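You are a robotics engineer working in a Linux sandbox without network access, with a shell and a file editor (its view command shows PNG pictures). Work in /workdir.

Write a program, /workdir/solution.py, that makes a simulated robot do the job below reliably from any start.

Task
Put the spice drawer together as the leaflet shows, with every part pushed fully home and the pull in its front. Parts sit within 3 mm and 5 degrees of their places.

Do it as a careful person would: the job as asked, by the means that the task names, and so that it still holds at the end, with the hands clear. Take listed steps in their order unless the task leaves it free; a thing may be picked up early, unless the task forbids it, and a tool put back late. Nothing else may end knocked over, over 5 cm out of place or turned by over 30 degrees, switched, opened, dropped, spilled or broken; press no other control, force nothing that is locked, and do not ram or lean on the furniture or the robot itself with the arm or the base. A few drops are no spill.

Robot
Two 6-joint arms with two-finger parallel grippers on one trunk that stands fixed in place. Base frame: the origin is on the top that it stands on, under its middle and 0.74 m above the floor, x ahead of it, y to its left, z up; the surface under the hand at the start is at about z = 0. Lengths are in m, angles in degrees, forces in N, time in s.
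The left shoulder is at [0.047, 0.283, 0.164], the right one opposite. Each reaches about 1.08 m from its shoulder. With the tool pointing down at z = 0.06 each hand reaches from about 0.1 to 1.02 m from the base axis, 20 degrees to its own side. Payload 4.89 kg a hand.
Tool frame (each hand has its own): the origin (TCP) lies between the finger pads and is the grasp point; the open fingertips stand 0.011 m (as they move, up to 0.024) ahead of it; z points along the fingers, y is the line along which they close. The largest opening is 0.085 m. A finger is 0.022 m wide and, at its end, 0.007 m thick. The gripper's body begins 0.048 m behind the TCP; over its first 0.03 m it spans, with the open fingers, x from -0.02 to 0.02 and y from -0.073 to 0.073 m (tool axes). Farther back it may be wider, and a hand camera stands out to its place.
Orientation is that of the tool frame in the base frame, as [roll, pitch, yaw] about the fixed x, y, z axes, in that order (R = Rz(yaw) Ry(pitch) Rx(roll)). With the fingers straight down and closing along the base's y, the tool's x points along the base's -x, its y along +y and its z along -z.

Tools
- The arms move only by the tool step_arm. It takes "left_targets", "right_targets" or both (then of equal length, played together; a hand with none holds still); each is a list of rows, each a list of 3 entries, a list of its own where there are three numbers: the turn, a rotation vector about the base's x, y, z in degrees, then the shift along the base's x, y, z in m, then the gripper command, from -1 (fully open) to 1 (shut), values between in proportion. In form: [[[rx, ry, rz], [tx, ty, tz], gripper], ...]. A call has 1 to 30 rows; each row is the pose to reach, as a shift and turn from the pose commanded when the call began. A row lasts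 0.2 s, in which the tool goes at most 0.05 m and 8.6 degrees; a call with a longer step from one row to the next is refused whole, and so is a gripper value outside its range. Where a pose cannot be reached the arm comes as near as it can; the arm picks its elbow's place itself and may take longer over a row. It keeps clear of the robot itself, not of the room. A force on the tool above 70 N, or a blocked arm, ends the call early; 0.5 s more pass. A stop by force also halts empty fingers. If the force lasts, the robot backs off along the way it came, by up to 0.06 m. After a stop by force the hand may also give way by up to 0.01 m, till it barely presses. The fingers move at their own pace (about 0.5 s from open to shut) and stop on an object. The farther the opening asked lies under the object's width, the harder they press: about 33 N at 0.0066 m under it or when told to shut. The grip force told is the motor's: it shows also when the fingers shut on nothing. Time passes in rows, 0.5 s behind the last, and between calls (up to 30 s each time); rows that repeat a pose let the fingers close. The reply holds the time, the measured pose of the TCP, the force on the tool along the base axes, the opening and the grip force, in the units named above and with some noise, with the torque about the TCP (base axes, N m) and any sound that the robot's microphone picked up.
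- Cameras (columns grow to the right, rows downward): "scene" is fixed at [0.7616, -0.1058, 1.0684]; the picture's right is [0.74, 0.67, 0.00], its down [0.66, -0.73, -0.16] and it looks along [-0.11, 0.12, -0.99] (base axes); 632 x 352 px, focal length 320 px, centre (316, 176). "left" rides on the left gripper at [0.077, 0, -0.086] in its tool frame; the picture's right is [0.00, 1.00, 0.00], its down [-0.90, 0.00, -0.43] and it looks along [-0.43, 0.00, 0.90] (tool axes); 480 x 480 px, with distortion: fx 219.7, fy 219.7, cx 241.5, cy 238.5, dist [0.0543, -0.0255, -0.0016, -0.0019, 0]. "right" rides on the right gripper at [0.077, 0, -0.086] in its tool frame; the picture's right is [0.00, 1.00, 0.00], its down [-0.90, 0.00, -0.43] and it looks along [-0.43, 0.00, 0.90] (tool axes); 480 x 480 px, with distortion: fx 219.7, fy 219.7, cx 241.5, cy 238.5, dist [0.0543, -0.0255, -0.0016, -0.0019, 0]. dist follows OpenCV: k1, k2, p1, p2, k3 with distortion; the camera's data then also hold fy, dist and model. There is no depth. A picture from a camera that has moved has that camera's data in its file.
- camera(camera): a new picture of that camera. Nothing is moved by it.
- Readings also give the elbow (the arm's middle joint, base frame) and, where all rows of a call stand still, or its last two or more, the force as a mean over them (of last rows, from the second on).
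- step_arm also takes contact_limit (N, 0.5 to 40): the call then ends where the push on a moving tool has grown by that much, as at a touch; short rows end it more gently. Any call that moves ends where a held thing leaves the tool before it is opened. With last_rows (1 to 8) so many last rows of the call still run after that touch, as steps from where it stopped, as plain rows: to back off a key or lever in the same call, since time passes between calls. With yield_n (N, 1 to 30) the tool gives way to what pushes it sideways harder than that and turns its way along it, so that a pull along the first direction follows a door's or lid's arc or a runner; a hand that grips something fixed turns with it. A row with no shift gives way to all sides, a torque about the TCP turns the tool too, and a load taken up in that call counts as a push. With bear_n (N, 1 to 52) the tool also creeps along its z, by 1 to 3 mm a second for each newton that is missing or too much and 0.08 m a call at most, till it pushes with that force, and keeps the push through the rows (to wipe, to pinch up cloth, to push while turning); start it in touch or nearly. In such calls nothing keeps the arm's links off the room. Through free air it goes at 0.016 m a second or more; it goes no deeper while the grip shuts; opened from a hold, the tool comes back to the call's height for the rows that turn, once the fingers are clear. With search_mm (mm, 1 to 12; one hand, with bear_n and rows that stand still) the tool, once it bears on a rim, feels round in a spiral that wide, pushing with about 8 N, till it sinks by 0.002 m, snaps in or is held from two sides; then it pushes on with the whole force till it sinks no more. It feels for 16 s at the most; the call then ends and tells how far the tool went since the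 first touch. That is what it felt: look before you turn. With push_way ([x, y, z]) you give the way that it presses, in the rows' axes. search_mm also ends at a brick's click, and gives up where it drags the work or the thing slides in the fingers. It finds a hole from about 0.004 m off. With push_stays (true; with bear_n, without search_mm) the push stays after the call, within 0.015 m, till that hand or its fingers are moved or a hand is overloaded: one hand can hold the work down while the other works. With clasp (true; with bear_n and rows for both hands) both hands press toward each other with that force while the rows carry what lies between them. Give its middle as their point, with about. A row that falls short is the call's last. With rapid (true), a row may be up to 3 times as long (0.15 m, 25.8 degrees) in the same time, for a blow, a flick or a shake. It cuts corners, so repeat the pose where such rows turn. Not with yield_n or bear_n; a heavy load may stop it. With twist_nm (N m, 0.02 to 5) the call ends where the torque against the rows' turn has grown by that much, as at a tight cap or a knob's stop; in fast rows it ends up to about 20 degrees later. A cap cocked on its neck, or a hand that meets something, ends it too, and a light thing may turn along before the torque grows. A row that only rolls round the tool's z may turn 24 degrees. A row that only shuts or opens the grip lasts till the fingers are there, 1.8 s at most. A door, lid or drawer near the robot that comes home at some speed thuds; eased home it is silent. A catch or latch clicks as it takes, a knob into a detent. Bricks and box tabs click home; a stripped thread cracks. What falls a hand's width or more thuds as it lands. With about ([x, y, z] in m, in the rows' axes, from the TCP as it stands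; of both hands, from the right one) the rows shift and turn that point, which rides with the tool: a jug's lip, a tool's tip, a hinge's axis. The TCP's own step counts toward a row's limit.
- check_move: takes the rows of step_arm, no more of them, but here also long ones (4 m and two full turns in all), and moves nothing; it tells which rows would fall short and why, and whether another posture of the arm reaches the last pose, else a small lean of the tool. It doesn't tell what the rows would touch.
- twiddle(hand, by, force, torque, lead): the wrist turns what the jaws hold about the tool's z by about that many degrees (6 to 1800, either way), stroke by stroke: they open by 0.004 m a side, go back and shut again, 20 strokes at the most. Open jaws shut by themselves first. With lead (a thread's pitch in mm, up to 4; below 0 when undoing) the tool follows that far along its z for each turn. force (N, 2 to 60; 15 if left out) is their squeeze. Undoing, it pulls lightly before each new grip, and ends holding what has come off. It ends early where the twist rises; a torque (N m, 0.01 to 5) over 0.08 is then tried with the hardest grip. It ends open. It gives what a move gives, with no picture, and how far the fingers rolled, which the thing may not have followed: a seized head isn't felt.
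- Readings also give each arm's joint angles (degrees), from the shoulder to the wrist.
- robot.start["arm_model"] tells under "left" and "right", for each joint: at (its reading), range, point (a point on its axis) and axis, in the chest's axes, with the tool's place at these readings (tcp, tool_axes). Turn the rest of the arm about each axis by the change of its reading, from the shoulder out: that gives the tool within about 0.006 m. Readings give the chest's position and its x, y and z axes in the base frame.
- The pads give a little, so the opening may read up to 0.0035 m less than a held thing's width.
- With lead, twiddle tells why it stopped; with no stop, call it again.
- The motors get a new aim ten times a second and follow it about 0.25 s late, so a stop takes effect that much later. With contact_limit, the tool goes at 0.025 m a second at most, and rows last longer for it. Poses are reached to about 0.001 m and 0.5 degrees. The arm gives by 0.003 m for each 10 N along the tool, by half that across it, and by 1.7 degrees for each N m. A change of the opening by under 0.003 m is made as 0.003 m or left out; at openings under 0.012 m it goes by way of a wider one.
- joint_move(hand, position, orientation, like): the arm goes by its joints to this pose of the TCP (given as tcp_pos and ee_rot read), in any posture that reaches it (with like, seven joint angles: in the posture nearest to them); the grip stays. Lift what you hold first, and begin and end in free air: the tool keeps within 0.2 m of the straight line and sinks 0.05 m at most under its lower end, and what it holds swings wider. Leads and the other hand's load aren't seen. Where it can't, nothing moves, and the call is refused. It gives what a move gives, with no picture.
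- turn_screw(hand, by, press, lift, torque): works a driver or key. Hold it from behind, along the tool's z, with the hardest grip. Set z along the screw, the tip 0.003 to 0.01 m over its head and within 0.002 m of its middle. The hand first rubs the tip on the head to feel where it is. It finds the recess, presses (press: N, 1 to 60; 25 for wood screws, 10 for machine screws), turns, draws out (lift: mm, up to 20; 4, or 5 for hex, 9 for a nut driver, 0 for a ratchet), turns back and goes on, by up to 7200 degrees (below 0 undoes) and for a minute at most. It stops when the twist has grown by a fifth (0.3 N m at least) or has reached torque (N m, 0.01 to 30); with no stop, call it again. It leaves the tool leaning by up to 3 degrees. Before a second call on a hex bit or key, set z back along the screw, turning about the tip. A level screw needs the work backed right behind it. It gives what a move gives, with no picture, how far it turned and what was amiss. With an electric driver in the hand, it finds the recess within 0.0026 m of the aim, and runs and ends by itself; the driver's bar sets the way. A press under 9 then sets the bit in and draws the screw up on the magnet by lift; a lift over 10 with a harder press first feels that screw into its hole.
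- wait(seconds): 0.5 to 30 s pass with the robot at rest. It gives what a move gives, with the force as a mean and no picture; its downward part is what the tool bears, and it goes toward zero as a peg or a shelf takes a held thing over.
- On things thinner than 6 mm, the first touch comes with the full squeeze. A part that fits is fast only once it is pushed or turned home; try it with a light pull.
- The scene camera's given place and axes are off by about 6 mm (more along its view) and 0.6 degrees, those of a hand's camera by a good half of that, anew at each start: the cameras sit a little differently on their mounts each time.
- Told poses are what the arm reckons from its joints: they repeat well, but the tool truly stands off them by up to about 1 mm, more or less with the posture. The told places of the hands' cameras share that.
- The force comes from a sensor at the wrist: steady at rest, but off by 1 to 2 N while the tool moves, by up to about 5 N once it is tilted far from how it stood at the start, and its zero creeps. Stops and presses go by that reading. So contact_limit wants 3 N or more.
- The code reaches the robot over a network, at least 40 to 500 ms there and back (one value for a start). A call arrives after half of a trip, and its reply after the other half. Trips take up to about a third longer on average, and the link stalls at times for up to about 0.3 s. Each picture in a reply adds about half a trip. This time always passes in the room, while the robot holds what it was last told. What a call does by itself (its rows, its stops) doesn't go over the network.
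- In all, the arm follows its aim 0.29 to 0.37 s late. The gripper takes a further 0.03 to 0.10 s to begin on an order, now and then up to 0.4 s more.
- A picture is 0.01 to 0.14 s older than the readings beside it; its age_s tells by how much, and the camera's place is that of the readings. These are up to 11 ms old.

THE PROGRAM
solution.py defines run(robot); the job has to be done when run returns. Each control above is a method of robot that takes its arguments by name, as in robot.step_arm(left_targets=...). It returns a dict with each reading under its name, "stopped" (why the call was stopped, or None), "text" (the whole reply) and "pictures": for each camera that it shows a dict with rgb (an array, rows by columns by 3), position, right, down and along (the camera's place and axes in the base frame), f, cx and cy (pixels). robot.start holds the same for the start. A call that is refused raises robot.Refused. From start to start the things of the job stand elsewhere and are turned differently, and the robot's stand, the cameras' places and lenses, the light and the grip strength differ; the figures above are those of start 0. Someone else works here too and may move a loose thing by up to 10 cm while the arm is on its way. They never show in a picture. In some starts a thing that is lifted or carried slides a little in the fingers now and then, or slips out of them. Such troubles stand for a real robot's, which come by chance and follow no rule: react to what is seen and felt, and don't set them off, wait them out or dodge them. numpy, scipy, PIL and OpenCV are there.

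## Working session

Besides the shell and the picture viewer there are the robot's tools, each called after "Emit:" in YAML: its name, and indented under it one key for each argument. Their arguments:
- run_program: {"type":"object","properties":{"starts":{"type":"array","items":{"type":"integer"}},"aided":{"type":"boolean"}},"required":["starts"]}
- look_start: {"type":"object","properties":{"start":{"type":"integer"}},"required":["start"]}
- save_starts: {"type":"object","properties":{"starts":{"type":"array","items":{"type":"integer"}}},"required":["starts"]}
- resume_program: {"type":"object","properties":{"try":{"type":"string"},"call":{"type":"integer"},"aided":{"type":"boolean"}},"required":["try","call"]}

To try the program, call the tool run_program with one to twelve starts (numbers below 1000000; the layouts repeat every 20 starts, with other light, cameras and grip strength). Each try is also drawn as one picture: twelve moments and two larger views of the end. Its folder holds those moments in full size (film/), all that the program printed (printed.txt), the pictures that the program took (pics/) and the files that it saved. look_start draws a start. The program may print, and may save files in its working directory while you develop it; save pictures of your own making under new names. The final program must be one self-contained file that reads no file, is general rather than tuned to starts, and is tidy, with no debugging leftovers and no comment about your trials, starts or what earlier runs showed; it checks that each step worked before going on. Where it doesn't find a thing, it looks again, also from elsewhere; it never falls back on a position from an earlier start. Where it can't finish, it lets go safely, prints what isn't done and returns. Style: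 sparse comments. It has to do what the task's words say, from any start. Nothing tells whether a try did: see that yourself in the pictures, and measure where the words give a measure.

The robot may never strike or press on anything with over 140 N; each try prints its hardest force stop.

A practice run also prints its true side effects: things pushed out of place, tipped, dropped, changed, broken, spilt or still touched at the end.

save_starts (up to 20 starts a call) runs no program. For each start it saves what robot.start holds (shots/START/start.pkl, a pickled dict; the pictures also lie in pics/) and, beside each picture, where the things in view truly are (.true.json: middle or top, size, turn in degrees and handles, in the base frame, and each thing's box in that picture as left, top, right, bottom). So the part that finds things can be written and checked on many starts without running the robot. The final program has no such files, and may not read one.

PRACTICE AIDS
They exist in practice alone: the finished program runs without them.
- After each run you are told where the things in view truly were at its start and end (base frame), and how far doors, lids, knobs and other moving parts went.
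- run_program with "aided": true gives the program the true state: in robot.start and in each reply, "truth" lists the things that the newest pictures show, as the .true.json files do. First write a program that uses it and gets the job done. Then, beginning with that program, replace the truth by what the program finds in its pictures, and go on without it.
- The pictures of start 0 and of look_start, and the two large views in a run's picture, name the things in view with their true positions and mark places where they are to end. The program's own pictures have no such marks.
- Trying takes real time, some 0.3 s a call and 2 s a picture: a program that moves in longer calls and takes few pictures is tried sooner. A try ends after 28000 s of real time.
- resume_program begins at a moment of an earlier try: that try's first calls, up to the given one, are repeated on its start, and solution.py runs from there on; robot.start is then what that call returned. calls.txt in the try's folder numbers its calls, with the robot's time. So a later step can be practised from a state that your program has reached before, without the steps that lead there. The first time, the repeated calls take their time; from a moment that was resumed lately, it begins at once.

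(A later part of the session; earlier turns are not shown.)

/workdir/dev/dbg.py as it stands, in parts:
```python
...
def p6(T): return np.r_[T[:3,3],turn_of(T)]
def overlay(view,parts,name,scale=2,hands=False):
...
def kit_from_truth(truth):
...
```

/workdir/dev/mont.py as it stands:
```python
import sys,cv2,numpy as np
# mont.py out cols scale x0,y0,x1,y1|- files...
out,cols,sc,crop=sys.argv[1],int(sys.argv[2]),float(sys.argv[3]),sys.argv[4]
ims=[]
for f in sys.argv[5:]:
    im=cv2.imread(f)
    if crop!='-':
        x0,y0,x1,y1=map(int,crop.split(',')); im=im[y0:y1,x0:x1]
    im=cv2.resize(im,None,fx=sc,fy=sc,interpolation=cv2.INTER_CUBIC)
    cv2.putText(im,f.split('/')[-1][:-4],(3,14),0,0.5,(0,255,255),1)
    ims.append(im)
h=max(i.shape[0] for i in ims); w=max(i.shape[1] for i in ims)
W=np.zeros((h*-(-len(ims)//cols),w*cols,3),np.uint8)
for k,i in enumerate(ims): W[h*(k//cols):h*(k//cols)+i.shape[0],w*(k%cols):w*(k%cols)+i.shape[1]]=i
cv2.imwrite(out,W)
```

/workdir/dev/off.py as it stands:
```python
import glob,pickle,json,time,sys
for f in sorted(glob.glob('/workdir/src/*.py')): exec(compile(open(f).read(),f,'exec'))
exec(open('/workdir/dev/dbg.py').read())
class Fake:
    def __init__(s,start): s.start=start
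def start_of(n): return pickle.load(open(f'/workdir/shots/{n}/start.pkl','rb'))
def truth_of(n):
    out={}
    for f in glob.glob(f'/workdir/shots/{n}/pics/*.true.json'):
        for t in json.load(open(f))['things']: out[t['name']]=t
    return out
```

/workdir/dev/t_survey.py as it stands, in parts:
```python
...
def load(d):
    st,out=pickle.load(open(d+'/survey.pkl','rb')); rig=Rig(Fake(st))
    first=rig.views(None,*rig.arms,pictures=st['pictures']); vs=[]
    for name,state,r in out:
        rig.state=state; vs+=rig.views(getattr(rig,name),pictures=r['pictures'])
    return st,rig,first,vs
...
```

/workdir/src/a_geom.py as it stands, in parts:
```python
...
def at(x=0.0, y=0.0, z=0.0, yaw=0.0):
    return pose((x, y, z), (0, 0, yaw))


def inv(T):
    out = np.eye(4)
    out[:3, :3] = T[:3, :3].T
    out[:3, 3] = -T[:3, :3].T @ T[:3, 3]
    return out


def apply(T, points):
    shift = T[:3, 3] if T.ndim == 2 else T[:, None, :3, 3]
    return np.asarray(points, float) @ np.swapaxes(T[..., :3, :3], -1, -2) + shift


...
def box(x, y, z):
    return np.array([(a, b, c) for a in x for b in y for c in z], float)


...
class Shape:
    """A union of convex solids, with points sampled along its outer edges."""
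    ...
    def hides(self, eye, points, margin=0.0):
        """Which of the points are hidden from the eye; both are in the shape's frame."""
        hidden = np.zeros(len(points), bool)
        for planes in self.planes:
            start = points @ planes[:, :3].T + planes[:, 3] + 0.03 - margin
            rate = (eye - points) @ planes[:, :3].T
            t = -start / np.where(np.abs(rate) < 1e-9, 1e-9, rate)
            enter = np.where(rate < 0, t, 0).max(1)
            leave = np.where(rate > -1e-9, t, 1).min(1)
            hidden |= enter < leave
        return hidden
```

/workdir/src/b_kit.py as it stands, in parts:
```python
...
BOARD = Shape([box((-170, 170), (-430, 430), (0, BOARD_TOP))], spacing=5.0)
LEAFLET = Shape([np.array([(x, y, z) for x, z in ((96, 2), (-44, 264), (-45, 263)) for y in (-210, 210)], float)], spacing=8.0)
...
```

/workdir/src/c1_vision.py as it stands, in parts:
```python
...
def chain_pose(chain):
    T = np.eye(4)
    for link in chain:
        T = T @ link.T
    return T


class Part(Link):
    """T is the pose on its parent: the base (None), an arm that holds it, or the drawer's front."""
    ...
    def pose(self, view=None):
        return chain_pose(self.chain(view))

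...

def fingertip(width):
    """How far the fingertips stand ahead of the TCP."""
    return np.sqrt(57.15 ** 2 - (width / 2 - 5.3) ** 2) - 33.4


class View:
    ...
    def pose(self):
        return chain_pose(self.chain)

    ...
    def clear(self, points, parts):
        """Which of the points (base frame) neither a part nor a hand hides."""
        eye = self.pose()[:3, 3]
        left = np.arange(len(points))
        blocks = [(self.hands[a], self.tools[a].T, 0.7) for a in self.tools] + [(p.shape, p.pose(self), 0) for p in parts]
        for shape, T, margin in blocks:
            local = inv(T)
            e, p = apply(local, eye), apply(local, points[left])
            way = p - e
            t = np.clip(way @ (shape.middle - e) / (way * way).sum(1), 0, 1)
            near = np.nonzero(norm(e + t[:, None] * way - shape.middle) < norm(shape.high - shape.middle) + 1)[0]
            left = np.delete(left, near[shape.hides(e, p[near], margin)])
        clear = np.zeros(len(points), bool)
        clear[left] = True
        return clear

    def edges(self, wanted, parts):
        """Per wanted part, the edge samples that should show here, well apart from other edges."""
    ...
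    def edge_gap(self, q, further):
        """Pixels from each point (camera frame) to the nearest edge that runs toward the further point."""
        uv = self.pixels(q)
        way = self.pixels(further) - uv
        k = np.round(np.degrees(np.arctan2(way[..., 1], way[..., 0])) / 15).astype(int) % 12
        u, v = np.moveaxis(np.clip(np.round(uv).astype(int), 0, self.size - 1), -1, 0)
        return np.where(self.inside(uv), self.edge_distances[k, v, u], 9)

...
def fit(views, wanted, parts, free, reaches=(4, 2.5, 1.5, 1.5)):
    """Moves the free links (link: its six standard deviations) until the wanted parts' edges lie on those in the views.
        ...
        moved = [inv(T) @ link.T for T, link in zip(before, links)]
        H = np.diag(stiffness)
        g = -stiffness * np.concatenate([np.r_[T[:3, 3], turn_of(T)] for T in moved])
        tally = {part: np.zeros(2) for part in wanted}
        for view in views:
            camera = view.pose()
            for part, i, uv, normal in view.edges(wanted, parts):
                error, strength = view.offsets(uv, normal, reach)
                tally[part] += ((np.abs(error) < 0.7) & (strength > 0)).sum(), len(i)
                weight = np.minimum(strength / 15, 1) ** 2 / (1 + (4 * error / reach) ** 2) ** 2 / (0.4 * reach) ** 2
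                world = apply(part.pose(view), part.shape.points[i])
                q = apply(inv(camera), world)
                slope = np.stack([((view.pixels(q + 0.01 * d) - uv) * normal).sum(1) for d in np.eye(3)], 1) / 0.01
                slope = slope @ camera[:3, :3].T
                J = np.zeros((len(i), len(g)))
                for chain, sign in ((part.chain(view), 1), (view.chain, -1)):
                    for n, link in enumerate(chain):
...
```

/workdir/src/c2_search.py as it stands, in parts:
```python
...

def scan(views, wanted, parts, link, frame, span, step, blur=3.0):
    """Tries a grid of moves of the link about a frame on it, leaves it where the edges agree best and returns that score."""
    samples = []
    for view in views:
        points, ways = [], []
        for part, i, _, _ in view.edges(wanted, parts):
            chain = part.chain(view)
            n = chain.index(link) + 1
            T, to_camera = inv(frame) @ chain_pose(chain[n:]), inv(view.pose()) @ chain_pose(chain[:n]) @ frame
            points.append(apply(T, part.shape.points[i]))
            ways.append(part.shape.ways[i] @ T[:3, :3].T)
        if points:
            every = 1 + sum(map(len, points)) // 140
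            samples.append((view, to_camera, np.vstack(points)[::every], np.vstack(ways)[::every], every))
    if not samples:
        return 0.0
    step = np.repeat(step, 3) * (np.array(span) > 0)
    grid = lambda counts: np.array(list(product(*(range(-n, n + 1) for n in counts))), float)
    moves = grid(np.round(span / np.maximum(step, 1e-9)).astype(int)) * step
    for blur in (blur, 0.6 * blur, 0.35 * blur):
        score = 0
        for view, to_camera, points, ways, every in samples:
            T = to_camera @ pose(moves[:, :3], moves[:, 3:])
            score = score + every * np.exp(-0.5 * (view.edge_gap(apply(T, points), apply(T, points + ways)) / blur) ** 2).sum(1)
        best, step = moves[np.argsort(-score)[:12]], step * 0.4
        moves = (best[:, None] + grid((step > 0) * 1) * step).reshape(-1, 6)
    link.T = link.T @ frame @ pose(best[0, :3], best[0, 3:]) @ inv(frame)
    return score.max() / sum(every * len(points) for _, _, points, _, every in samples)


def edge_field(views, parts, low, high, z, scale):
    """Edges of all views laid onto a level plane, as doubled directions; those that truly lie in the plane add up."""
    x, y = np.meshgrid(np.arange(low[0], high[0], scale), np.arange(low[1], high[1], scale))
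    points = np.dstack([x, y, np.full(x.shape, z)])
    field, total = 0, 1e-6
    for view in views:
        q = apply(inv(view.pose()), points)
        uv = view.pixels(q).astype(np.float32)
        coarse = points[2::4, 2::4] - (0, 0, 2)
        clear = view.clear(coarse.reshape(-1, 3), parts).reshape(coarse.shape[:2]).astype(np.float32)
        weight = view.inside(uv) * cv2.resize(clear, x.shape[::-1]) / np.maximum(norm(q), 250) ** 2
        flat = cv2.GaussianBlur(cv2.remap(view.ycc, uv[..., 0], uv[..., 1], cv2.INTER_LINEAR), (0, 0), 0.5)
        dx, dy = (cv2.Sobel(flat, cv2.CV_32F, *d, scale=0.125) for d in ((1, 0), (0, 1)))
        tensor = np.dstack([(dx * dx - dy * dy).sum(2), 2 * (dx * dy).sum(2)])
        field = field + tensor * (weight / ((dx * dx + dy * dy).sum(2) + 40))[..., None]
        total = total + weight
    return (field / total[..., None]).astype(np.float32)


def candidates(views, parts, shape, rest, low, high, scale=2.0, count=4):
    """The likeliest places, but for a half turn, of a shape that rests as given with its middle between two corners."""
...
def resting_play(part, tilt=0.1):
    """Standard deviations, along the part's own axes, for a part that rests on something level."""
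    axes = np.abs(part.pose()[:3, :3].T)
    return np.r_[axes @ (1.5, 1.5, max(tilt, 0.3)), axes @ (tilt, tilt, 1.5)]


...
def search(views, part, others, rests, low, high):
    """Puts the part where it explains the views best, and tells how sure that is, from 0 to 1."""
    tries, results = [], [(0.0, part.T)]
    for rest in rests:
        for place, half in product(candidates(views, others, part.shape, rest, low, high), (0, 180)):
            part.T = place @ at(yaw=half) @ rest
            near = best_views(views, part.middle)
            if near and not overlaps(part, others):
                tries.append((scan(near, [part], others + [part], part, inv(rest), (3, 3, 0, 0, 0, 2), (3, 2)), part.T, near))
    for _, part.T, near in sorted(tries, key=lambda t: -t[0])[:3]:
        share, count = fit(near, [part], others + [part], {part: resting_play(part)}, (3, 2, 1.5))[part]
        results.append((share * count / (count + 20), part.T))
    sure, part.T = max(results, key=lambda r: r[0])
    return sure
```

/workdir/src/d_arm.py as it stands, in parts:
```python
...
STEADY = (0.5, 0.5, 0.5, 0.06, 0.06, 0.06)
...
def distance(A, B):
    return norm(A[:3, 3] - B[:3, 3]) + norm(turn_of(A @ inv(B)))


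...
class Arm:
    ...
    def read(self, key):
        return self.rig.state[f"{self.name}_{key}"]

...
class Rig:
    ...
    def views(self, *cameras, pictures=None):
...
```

View /workdir/v/a.png

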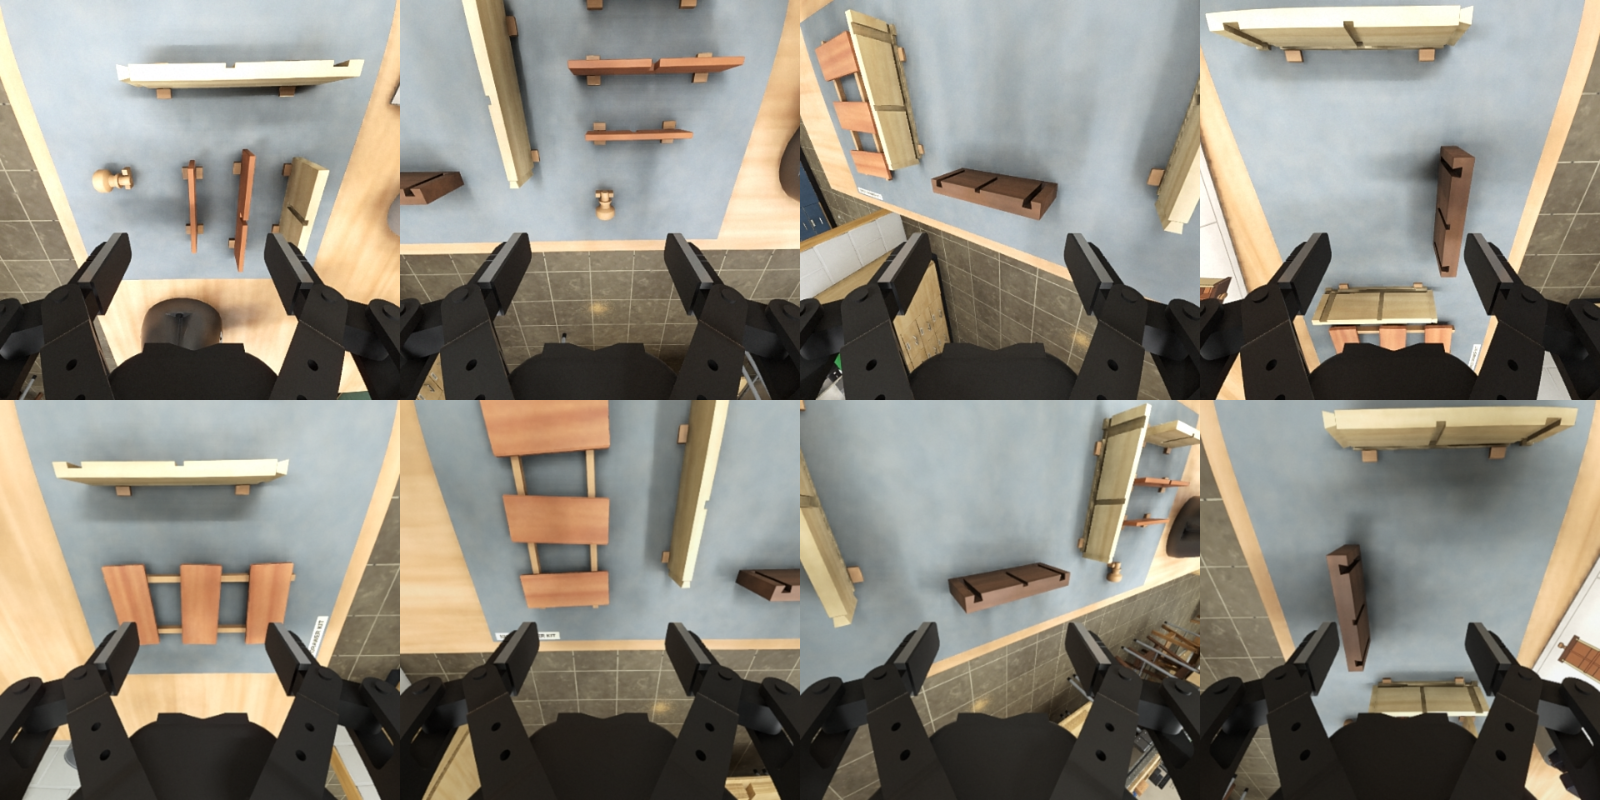

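```bash
cd /workdir && cat > dev/t_s3.py <<'E'
__name__='x'
exec(open('/workdir/dev/t_survey.py').read())
d=sys.argv[1]
st,rig,first,vs=load(d)
O=candidates(first,[],BOARD,np.eye(4),np.array([250,-350]),np.array([850,350]),8.0,1)[0]
if O[0,0]<0: O=O@at(yaw=180)
board=Part('board',BOARD); board.T=O
scan(vs,[board],[board],board,np.eye(4),(12,12,0,0,0,2),(4,1),5)
free={board:(5,5,.3,.05,.05,1)}; free.update({a.mount:(3,3,3,.4,.4,.4) for a in rig.arms}); free.update({v.tools[v.arm]:STEADY for v in vs})
r=fit(vs,[board],[board],free,(8,6,4,2.5,1.5,1.5))
Ot,parts=kit_from_truth(list(truth_of(int(d.split('start')[1])%20).values()))
for p in parts: p.T=board.T@inv(Ot)@p.T
free.update({p:resting_play(p) for p in parts})
r=fit(vs,parts+[board],parts+[board],free,(4,2.5,1.5,1.5)); print(r.values(),[p6(inv(a.told_mount)@a.mount.T) for a in rig.arms])
for k,v in enumerate(vs): overlay(v,parts+[board],'v/o%d'%k)
E
python3 dev/t_s3.py runs/012_start6; python3 dev/mont.py v/a.png 2 0.8 0,0,960,720 v/o4.jpg v/o5.jpg v/o0.jpg v/o6.jpg
```

```text
dict_values([(np.float64(0.6236421725239617), 1565), (np.float64(0.7513013302486987), 1729), (np.float64(0.5964535196131112), 1861), (np.float64(0.6319218241042345), 307), (np.float64(0.8274428274428275), 481), (np.float64(0.764525993883792), 327), (np.float64(0.6142857142857143), 350), (np.float64(0.7028824833702882), 451), (np.float64(0.6442307692307693), 416), (np.float64(0.704), 125), (np.float64(0.781198003327787), 1202)]) [array([ 2.23, -0.78,  3.4 , -0.13,  0.05, -0.14]), array([-1.14, -1.65, -4.79, -0.25, -0.05, -0.09])]
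```

View /workdir/v/a.png

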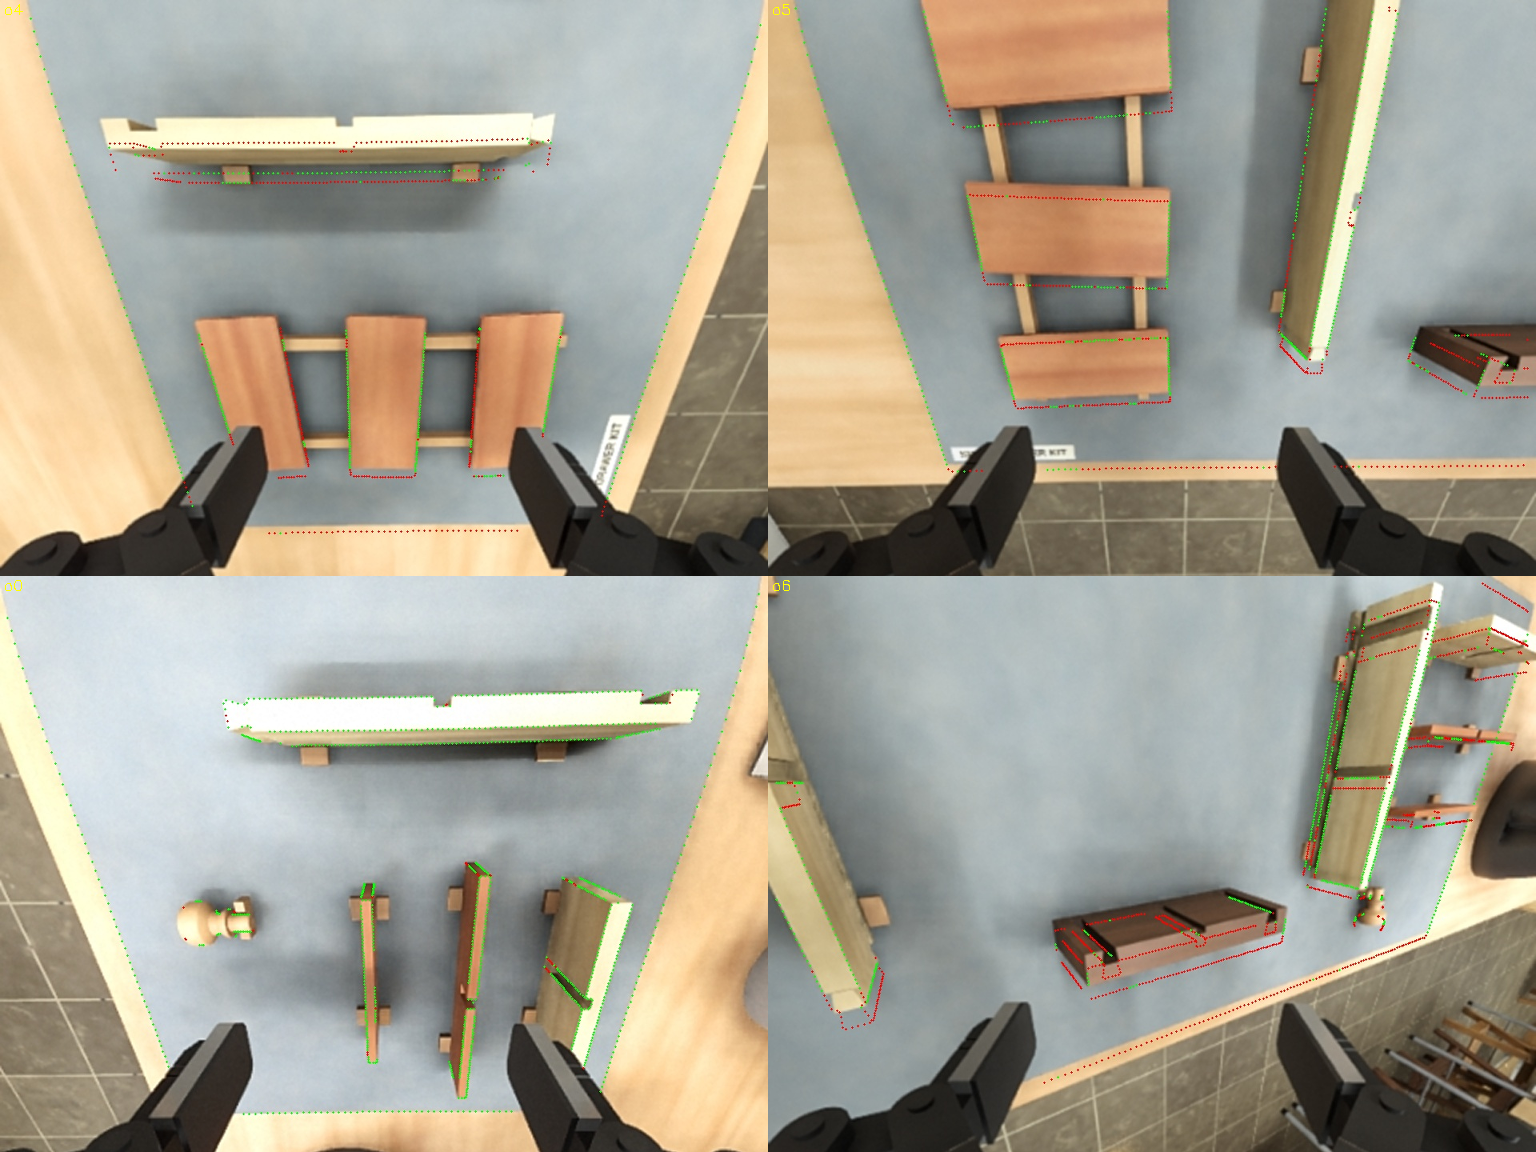

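```bash
cd /workdir && python3 - <<'E'
p='/workdir/src/c2_search.py'
s=open(p).read()
a=s.index('def scan('); b=s.index('def edge_field')
s=s[:a]+'''def grid(counts):
    return np.array(list(product(*(range(-n, n + 1) for n in counts))), float)


def scan(views, wanted, parts, link, span, step, frame=np.eye(4), blur=3.0):
    """Tries a grid of moves of the link about a frame on it, leaves it where the edges agree best and returns that score."""
    samples, of_camera = [], link in views[0].chain
    for view in views:
        points, ways, to_camera = [], [], np.eye(4)
        for part, i, _, _ in view.edges(wanted, parts):
            if not of_camera:
                chain = part.chain(view)
                to_camera = inv(view.pose()) @ chain_pose(chain[:chain.index(link) + 1]) @ frame
            T = inv(view.pose() @ to_camera) @ part.pose(view)
            points.append(apply(T, part.shape.points[i]))
            ways.append(part.shape.ways[i] @ T[:3, :3].T)
        if points:
            every = 1 + sum(map(len, points)) // 140
            samples.append((view, to_camera, np.vstack(points)[::every], np.vstack(ways)[::every], every))
    if not samples:
        return 0.0
    step = np.repeat(step, 3)
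    moves, around = grid(np.round(span / step).astype(int)) * step, grid(np.sign(span))
    for blur in (blur, 0.6 * blur, 0.35 * blur):
        score = 0
        for view, to_camera, points, ways, every in samples:
            T = to_camera @ pose(moves[:, :3], moves[:, 3:])
            score = score + every * np.exp(-0.5 * (view.edge_gap(apply(T, points), apply(T, points + ways)) / blur) ** 2).sum(1)
        best, step = moves[np.argsort(-score)[:12]], step * 0.4
        moves = (best[:, None] + around * step).reshape(-1, 6)
    move = frame @ pose(best[0, :3], best[0, 3:]) @ inv(frame)
    link.T = link.T @ (inv(move) if of_camera else move)
    return score.max() / sum(every * len(points) for _, _, points, _, every in samples)


'''+s[b:]
s=s.replace("part, inv(rest), (3, 3, 0, 0, 0, 2), (3, 2))","part, (3, 3, 0, 0, 0, 2), (3, 2), inv(rest))")
open(p,'w').write(s)
p='/workdir/src/c1_vision.py'
s=open(p).read()
s=s.replace("((np.abs(error) < 0.7) & (strength > 0)).sum()","((np.abs(error) < 0.8) & (strength > 5)).sum()")
open(p,'w').write(s)
E
cat > dev/t_cal.py <<'E'
__name__='x'
exec(open('/workdir/dev/t_survey.py').read())
rng=np.random.default_rng(0)
for d in sys.argv[1:]:
    st,rig,first,vs=load(d)
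    O=candidates(first,[],BOARD,np.eye(4),np.array([250,-350]),np.array([850,350]),8.0,1)[0]
    if O[0,0]<0: O=O@at(yaw=180)
    ref=None
    for trial in range(6):
        t0=time.time()
        for k,a in enumerate(rig.arms): a.mount.T=a.told_mount if ref is None else ref[k]@pose(rng.normal(0,4.5,3),rng.normal(0,.4,3))
        start=[a.mount.T for a in rig.arms]
        board=Part('board',BOARD); board.T=O
        for _ in range(2):
            scan(vs,[board],[board],board,(12,12,0,0,0,2),(4,1),blur=6)
            for a in rig.arms: scan([v for v in vs if v.arm is a],[board],[board],a.mount,(12,12,12,0,0,0),(4,1),blur=4)
        free={board:(5,5,.3,.05,.05,1)}; free.update({a.mount:(3,3,3,.5,.5,.5) for a in rig.arms}); free.update({v.tools[v.arm]:STEADY for v in vs})
        for v in vs: v.t0=getattr(v,'t0',v.tools[v.arm].T); v.tools[v.arm].T=v.t0
        r=fit(vs,[board],[board],free,(5,4,2.5,1.5,1.5))
        if ref is None:
            ref=[a.mount.T for a in rig.arms]; print(d,'%.2f'%r[board][0],[p6(inv(a.told_mount)@a.mount.T) for a in rig.arms],'%.1f'%(time.time()-t0))
        else: print('   %.2f'%r[board][0],['%.1f->%.1f'%(distance(R,S),distance(R,a.mount.T)) for R,S,a in zip(ref,start,rig.arms)],end='')
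    print()
E
python3 dev/t_cal.py runs/012_start*
```

```text
runs/012_start1 0.98 [array([-2.79, -0.62, -1.24,  0.11,  0.14, -0.12]), array([-0.94, -2.55,  1.04, -0.01, -0.22, -0.19])] 1.1
   0.98 ['3.3->0.0', '8.5->0.3']   0.99 ['12.3->12.3', '5.7->0.4']   0.98 ['5.7->0.1', '5.0->0.1']   0.83 ['5.6->13.9', '8.1->12.6']   0.72 ['10.7->19.5', '7.0->13.2']
runs/012_start12 0.97 [array([ 1.61, -0.3 ,  2.43,  0.23,  0.05, -0.04]), array([ 1.56,  2.36,  3.16,  0.22, -0.27,  0.19])] 0.9
   0.80 ['9.9->13.1', '10.6->12.7']   0.98 ['10.5->0.1', '9.6->0.3']   0.95 ['7.8->0.3', '8.0->0.2']   0.97 ['7.3->0.2', '6.9->0.5']   0.70 ['10.7->15.3', '8.5->15.8']
runs/012_start15 0.98 [array([0.81, 0.15, 5.63, 0.09, 0.29, 0.47]), array([-1.84, -2.62, -0.41,  0.39,  0.16,  0.17])] 0.9
   0.78 ['5.9->0.3', '7.6->1.9']   0.77 ['7.0->14.5', '12.4->16.8']   0.98 ['9.4->0.3', '4.7->0.2']   0.49 ['6.5->12.9', '9.2->13.4']   0.72 ['10.1->24.0', '8.1->8.1']
runs/012_start3 0.98 [array([ 2.11, -0.99,  3.18, -0.11,  0.34,  0.11]), array([ 0.69,  1.5 , -3.04, -0.26, -0.08,  0.01])] 0.9
   0.76 ['5.8->4.2', '7.8->12.6']   0.96 ['5.9->0.3', '5.3->5.3']   0.96 ['5.1->0.5', '11.3->11.3']   0.96 ['6.1->0.5', '5.5->5.5']   0.96 ['6.9->0.8', '12.5->12.5']
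runs/012_start6 0.98 [array([ 2.58, -0.76,  3.36, -0.14,  0.01, -0.2 ]), array([-0.61,  5.32, -1.68, -0.26, -0.1 , -0.09])] 0.9
   0.00 ['7.9->11.1', '12.2->12.2']   0.89 ['7.7->13.2', '12.1->12.1']   0.98 ['5.1->0.4', '14.4->14.4']   0.98 ['7.3->0.1', '14.1->14.1']   0.98 ['7.5->0.2', '5.8->5.8']
runs/012_start9 0.98 [array([-1.29,  2.34, -0.99,  0.01,  0.05, -0.34]), array([ 0.74, -3.13,  0.13,  0.15,  0.13,  0.18])] 0.9
   0.36 ['8.1->10.2', '3.2->5.8']   0.70 ['9.1->13.2', '5.9->12.0']   0.84 ['4.9->0.8', '7.7->1.7']   0.98 ['8.2->0.2', '7.4->0.2']   0.81 ['11.5->11.5', '7.4->13.1']
```

```bash
cd /workdir && python3 - <<'E'
p='/workdir/src/a_geom.py'
s=open(p).read()
s=s.replace('''            leave = np.where(rate > -1e-9, t, 1).min(1)
            hidden |= enter < leave
''','''            leave = np.where(rate > -1e-9, t, 1).min(1)
            hidden |= (enter < leave) & (leave < 0.9)
''')
open(p,'w').write(s)
E
python3 dev/t_cal.py runs/012_start*
```

```text
runs/012_start1 0.98 [array([-2.79, -0.62, -1.24,  0.11,  0.14, -0.12]), array([-0.94, -2.55,  1.04, -0.01, -0.22, -0.19])] 1.0
   0.98 ['3.3->0.0', '8.5->0.3']   0.98 ['12.3->0.1', '5.7->0.2']   0.98 ['5.7->0.1', '5.0->0.0']   0.78 ['5.6->13.9', '8.1->12.6']   0.64 ['10.7->19.6', '7.0->13.3']
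runs/012_start12 0.92 [array([ 1.61, -0.3 ,  2.43,  0.23,  0.05, -0.04]), array([ 1.56,  2.36,  3.16,  0.22, -0.27,  0.19])] 0.8
   0.71 ['9.9->13.1', '10.6->12.7']   0.93 ['10.5->0.1', '9.6->0.2']   0.85 ['7.8->0.3', '8.0->0.3']   0.92 ['7.3->0.2', '6.9->0.5']   0.72 ['10.7->13.8', '8.5->11.9']
runs/012_start15 0.96 [array([0.81, 0.15, 5.63, 0.09, 0.29, 0.47]), array([-1.84, -2.62, -0.41,  0.39,  0.16,  0.17])] 0.9
   0.50 ['5.9->13.2', '7.6->7.8']   0.71 ['7.0->15.3', '12.4->16.8']   0.83 ['9.4->19.7', '4.7->0.4']   0.69 ['6.5->9.9', '9.2->13.3']   0.96 ['10.1->0.4', '8.1->0.3']
runs/012_start3 0.95 [array([ 2.1 , -0.99,  3.19, -0.11,  0.34,  0.11]), array([ 0.7 ,  1.5 , -3.03, -0.26, -0.08,  0.01])] 0.9
   0.71 ['5.8->4.8', '7.8->8.5']   0.94 ['5.9->0.4', '5.3->0.5']   0.96 ['5.1->0.0', '11.3->0.2']   0.94 ['6.1->0.5', '5.5->0.2']   0.92 ['6.9->0.6', '12.5->2.4']
runs/012_start6 0.97 [array([ 2.58, -0.76,  3.36, -0.14,  0.01, -0.2 ]), array([-0.61,  5.32, -1.68, -0.26, -0.1 , -0.09])] 0.9
   0.72 ['7.9->10.5', '12.2->13.7']   0.75 ['7.7->13.2', '12.1->13.4']   0.64 ['5.1->15.0', '14.4->10.3']   0.78 ['7.3->3.1', '14.1->1.1']   0.64 ['7.5->5.9', '5.8->7.3']
runs/012_start9 0.96 [array([-1.23,  2.33, -0.97,  0.01,  0.04, -0.34]), array([ 0.75, -3.14,  0.14,  0.15,  0.13,  0.17])] 0.9
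   0.36 ['8.1->10.0', '3.2->5.9']   0.65 ['9.1->13.1', '5.9->10.3']   0.78 ['4.9->1.1', '7.7->1.8']   0.96 ['8.2->0.1', '7.4->0.2']   0.96 ['11.5->0.4', '7.4->0.3']
```

```bash
cd /workdir && python3 - <<'E'
p='/workdir/src/a_geom.py'
s=open(p).read()
s=s.replace('''            hidden |= (enter < leave) & (leave < 0.9)
''','''            hidden |= (enter < leave) & (leave < 1)
''')
open(p,'w').write(s)
p='/workdir/src/c1_vision.py'
s=open(p).read()
s=s.replace("0.7) for a in self.tools]","0.7) for a in self.hands]")
s=s.replace('''def fingertip(width):''','''def pads_shape(width):
    tip = fingertip(width)
    return Shape([box((-11, 11), (s * width / 2, s * (width / 2 + 7)), (tip - 37.5, tip)) for s in (1, -1)], spacing=1.0)


def fingertip(width):''')
open(p,'w').write(s)
E
cat > dev/t_cal2.py <<'E'
__name__='x'
exec(open('/workdir/dev/t_survey.py').read())
rng=np.random.default_rng(0)
for d in sys.argv[1:]:
    st,rig,first,vs=load(d)
    O=candidates(first,[],BOARD,np.eye(4),np.array([250,-350]),np.array([850,350]),8.0,1)[0]
    if O[0,0]<0: O=O@at(yaw=180)
    ref=None
    for trial in range(6):
        t0=time.time()
        for k,a in enumerate(rig.arms): a.mount.T=a.told_mount if ref is None else ref[k]@pose(rng.normal(0,4.5,3),rng.normal(0,.4,3))
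        start=[a.mount.T for a in rig.arms]
        for v in vs: v.t0=getattr(v,'t0',v.tools[v.arm].T); v.tools[v.arm].T=v.t0
        board=Part('board',BOARD); board.T=O
        sc=[]
        for a,v in zip(rig.arms,first[1:]):
            pads=Part('pads',pads_shape(a.width)); pads.parent=a; v.hands={}
            sc.append(scan([v],[pads],[pads],a.mount,(12,12,12,0,0,0),(3,1),blur=4))
            if trial==0: overlay(v,[pads],'v/p'+a.name,3)
        mid=[a.mount.T for a in rig.arms]
        scan(vs,[board],[board],board,(12,12,0,0,0,2),(3,1),blur=4)
        free={board:(5,5,.3,.05,.05,1)}; free.update({a.mount:(2,2,2,.5,.5,.5) for a in rig.arms}); free.update({v.tools[v.arm]:STEADY for v in vs})
        r=fit(vs,[board],[board],free,(6,5,4,2.5,1.5,1.5))
        if ref is None:
            ref=[a.mount.T for a in rig.arms]; print(d,'%.2f'%r[board][0],[p6(inv(a.told_mount)@a.mount.T) for a in rig.arms],'pads',np.array(sc),[p6(inv(m)@a.mount.T)[:3] for m,a in zip(mid,rig.arms)],'%.1f'%(time.time()-t0))
        else: print('   %.2f'%r[board][0],['%.1f->%.1f'%(distance(R,S),distance(R,a.mount.T)) for R,S,a in zip(ref,start,rig.arms)],end='')
    print()
E
python3 dev/t_cal2.py runs/012_start*;  python3 dev/mont.py v/a.png 1 1 200,750,1250,1100 v/pleft.jpg v/pright.jpg
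```

```text
runs/012_start1 0.98 [array([-2.86, -0.63, -1.32,  0.11,  0.14, -0.11]), array([-0.91, -2.68,  0.89, -0.02, -0.23, -0.19])] pads [0.57 0.66] [array([0.14, 0.57, 0.48]), array([0.41, 1.04, 2.09])] 0.9
   0.98 ['3.3->0.1', '8.5->0.2']   0.98 ['12.3->0.0', '5.7->0.2']   0.98 ['5.7->0.0', '5.0->0.1']   0.89 ['5.6->0.3', '8.1->1.8']   0.98 ['10.7->0.1', '7.0->0.3']
runs/012_start12 0.97 [array([ 1.63, -0.22,  2.42,  0.23,  0.05, -0.05]), array([ 1.7 ,  2.37,  3.07,  0.23, -0.28,  0.19])] pads [0.59 0.62] [array([-0.17, -0.22,  0.14]), array([-0.58,  0.09,  1.27])] 0.8
   0.97 ['9.9->0.0', '10.6->0.2']   0.97 ['10.5->0.2', '9.6->0.2']   0.97 ['7.8->0.3', '8.0->0.2']   0.97 ['7.3->0.1', '6.9->0.3']   0.97 ['10.7->0.1', '8.5->0.1']
runs/012_start15 0.98 [array([0.76, 0.17, 5.57, 0.09, 0.3 , 0.47]), array([-1.72, -2.57, -0.48,  0.39,  0.14,  0.17])] pads [0.66 0.61] [array([-0.56,  0.17,  0.89]), array([-1.72, -0.05,  0.84])] 0.8
   0.98 ['5.9->0.1', '7.6->0.1']   0.98 ['7.0->0.3', '12.4->0.1']   0.98 ['9.4->0.0', '4.7->0.1']   0.98 ['6.5->0.3', '9.2->0.1']   0.98 ['10.1->0.3', '8.1->0.3']
runs/012_start3 0.98 [array([ 2.03, -1.01,  3.11, -0.11,  0.34,  0.12]), array([ 0.68,  1.32, -3.19, -0.28, -0.08,  0.01])] pads [0.6 0.6] [array([-0.25,  0.19,  0.83]), array([0.68, 0.84, 1.49])] 0.8
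   0.98 ['5.8->0.1', '7.8->0.4']   0.98 ['5.9->0.3', '5.3->0.4']   0.98 ['5.1->0.1', '11.3->0.1']   0.98 ['6.1->0.3', '5.5->0.2']   0.79 ['6.9->0.6', '12.5->1.1']
runs/012_start6 0.98 [array([ 2.58, -0.72,  3.35, -0.14,  0.01, -0.2 ]), array([-0.53,  5.37, -1.7 , -0.26, -0.1 , -0.1 ])] pads [0.66 0.54] [array([ 0.06, -0.72,  0.35]), array([-0.53, -1.35,  0.1 ])] 0.8
   0.98 ['7.9->0.2', '12.2->0.1']   0.98 ['7.7->0.1', '12.1->0.2']   0.98 ['5.1->0.2', '14.4->0.2']   0.98 ['7.3->0.1', '14.1->0.1']   0.98 ['7.5->0.1', '5.8->0.2']
runs/012_start9 0.98 [array([-1.21,  2.34, -1.01,  0.01,  0.04, -0.34]), array([ 0.8 , -3.16,  0.09,  0.14,  0.13,  0.17])] pads [0.55 0.6 ] [array([-0.01, -0.18,  0.19]), array([-0.88,  0.56,  0.81])] 0.8
   0.98 ['8.1->0.4', '3.2->0.1']   0.98 ['9.1->0.1', '5.9->0.2']   0.98 ['4.9->0.1', '7.7->0.1']   0.98 ['8.2->0.2', '7.4->0.1']   0.89 ['11.5->0.3', '7.4->1.4']
```

View /workdir/v/a.png

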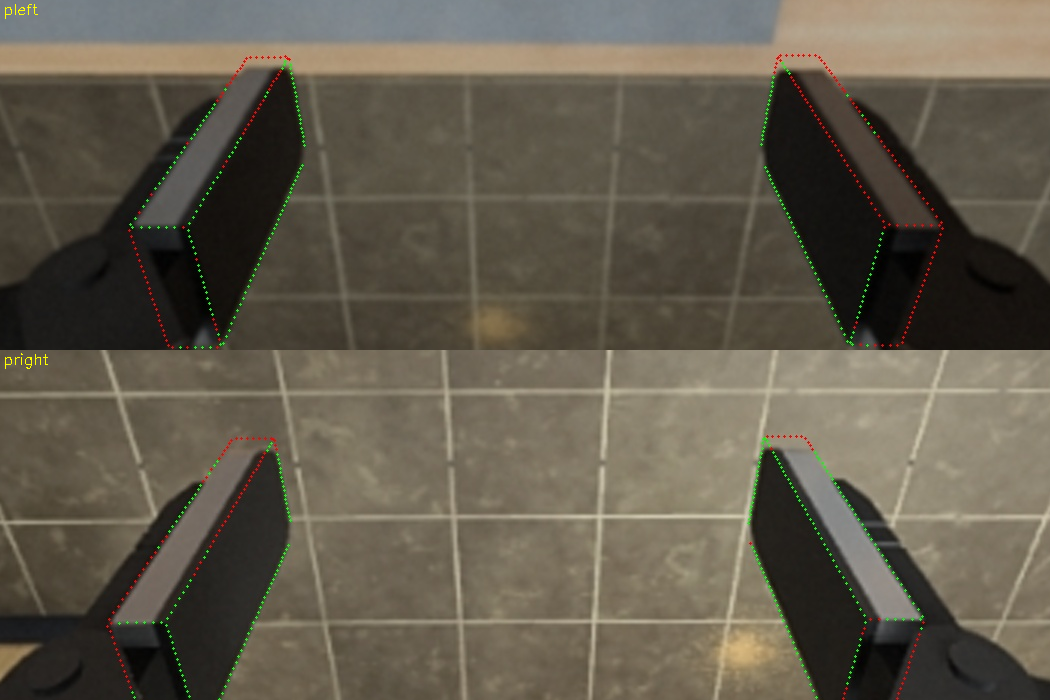

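```bash
cd /workdir && cat >> src/c2_search.py <<'E'


def paper_only(picture):
    """The picture with all that is bright and colourless in white, print included, and the rest in black."""
    rgb = np.asarray(picture["rgb"], np.float32)
    paper = (rgb.min(2) > 0.62 * np.percentile(rgb, 99)) & (rgb.min(2) > 0.8 * rgb.max(2))
    mask = cv2.morphologyEx(paper.astype(np.uint8), cv2.MORPH_CLOSE, np.ones((7, 7)))
    return dict(picture, rgb=np.dstack([200 * cv2.morphologyEx(mask, cv2.MORPH_OPEN, np.ones((5, 5)))] * 3))
E
cat > dev/t_leaf3.py <<'E'
exec(open('/workdir/dev/off.py').read())
for n in range(20):
    st=start_of(n); rig=Rig(Fake(st)); t0=time.time()
    vs=rig.views(None,*rig.arms,pictures=st['pictures'])
    O=candidates(vs,[],BOARD,np.eye(4),np.array([250,-350]),np.array([850,350]),8.0,1)[0]
    if O[0,0]<0: O=O@at(yaw=180)
    p=Part('leaflet',LEAFLET); p.T=O@at(-340)
    vs=rig.views(None,*rig.arms,pictures={k:paper_only(v) for k,v in st['pictures'].items()})
    sc=scan(vs,[p],[p],p,(84,204,0,0,0,28),(12,4),blur=5)
    sc2=scan(vs,[p],[p],p,(24,48,0,0,0,8),(12,4),blur=5)
    l=truth_of(n).get('spice drawer leaflet')
    print(n,'%.2f %.2f'%(sc,sc2),p6(p.T)[[0,1,5]]-(1000*l['centre'][0],1000*l['centre'][1],l['yaw']-90) if l else ('?',p6(p.T)),'%.1f'%(time.time()-t0))
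E
python3 dev/t_leaf3.py
```

```text
0 0.52 0.67 ('?', array([213.09, 134.6 ,   0.  ,   0.  ,   0.  , -10.4 ])) 0.7
1 0.90 0.95 [-27.72   5.92   0.28] 0.5
2 0.71 0.75 [-2.28  0.2   0.  ] 0.7
3 0.47 0.47 [-0.61  0.3   0.08] 0.7
4 0.72 0.84 ('?', array([202.64,  30.08,   0.  ,   0.  ,   0.  ,   1.28])) 0.5
5 0.76 0.74 [ 5.93 14.49 -0.93] 0.6
6 0.82 0.85 [-6.88  1.66  0.07] 0.7
7 0.59 0.69 [-4.2  -1.92  0.36] 0.7
8 0.52 0.65 [-15.89  -5.63  -0.6 ] 0.8
9 0.69 0.69 ('?', array([189.2 ,  67.92,   0.  ,   0.  ,   0.  ,  -7.36])) 0.5
10 0.55 0.59 [-1.08 -1.12  0.64] 0.7
11 0.60 0.54 [ 0.96 -4.08  0.24] 0.7
12 0.54 0.52 [ -2.11 -12.29  -0.4 ] 0.6
13 0.44 0.54 [-11.08  13.88   1.6 ] 0.7
14 0.73 0.72 ('?', array([204.08,   8.88,   0.  ,   0.  ,   0.  ,  -4.  ])) 0.5
15 0.56 0.51 [18.82 -6.8  -1.68] 0.8
16 0.60 0.60 [-15.85 -14.25  -1.4 ] 0.7
17 0.77 0.59 [-6.38  7.54 -0.68] 0.7
18 0.74 0.90 [-2.92  0.72  0.64] 0.6
19 0.53 0.56 [0.08 0.   0.36] 0.8
```

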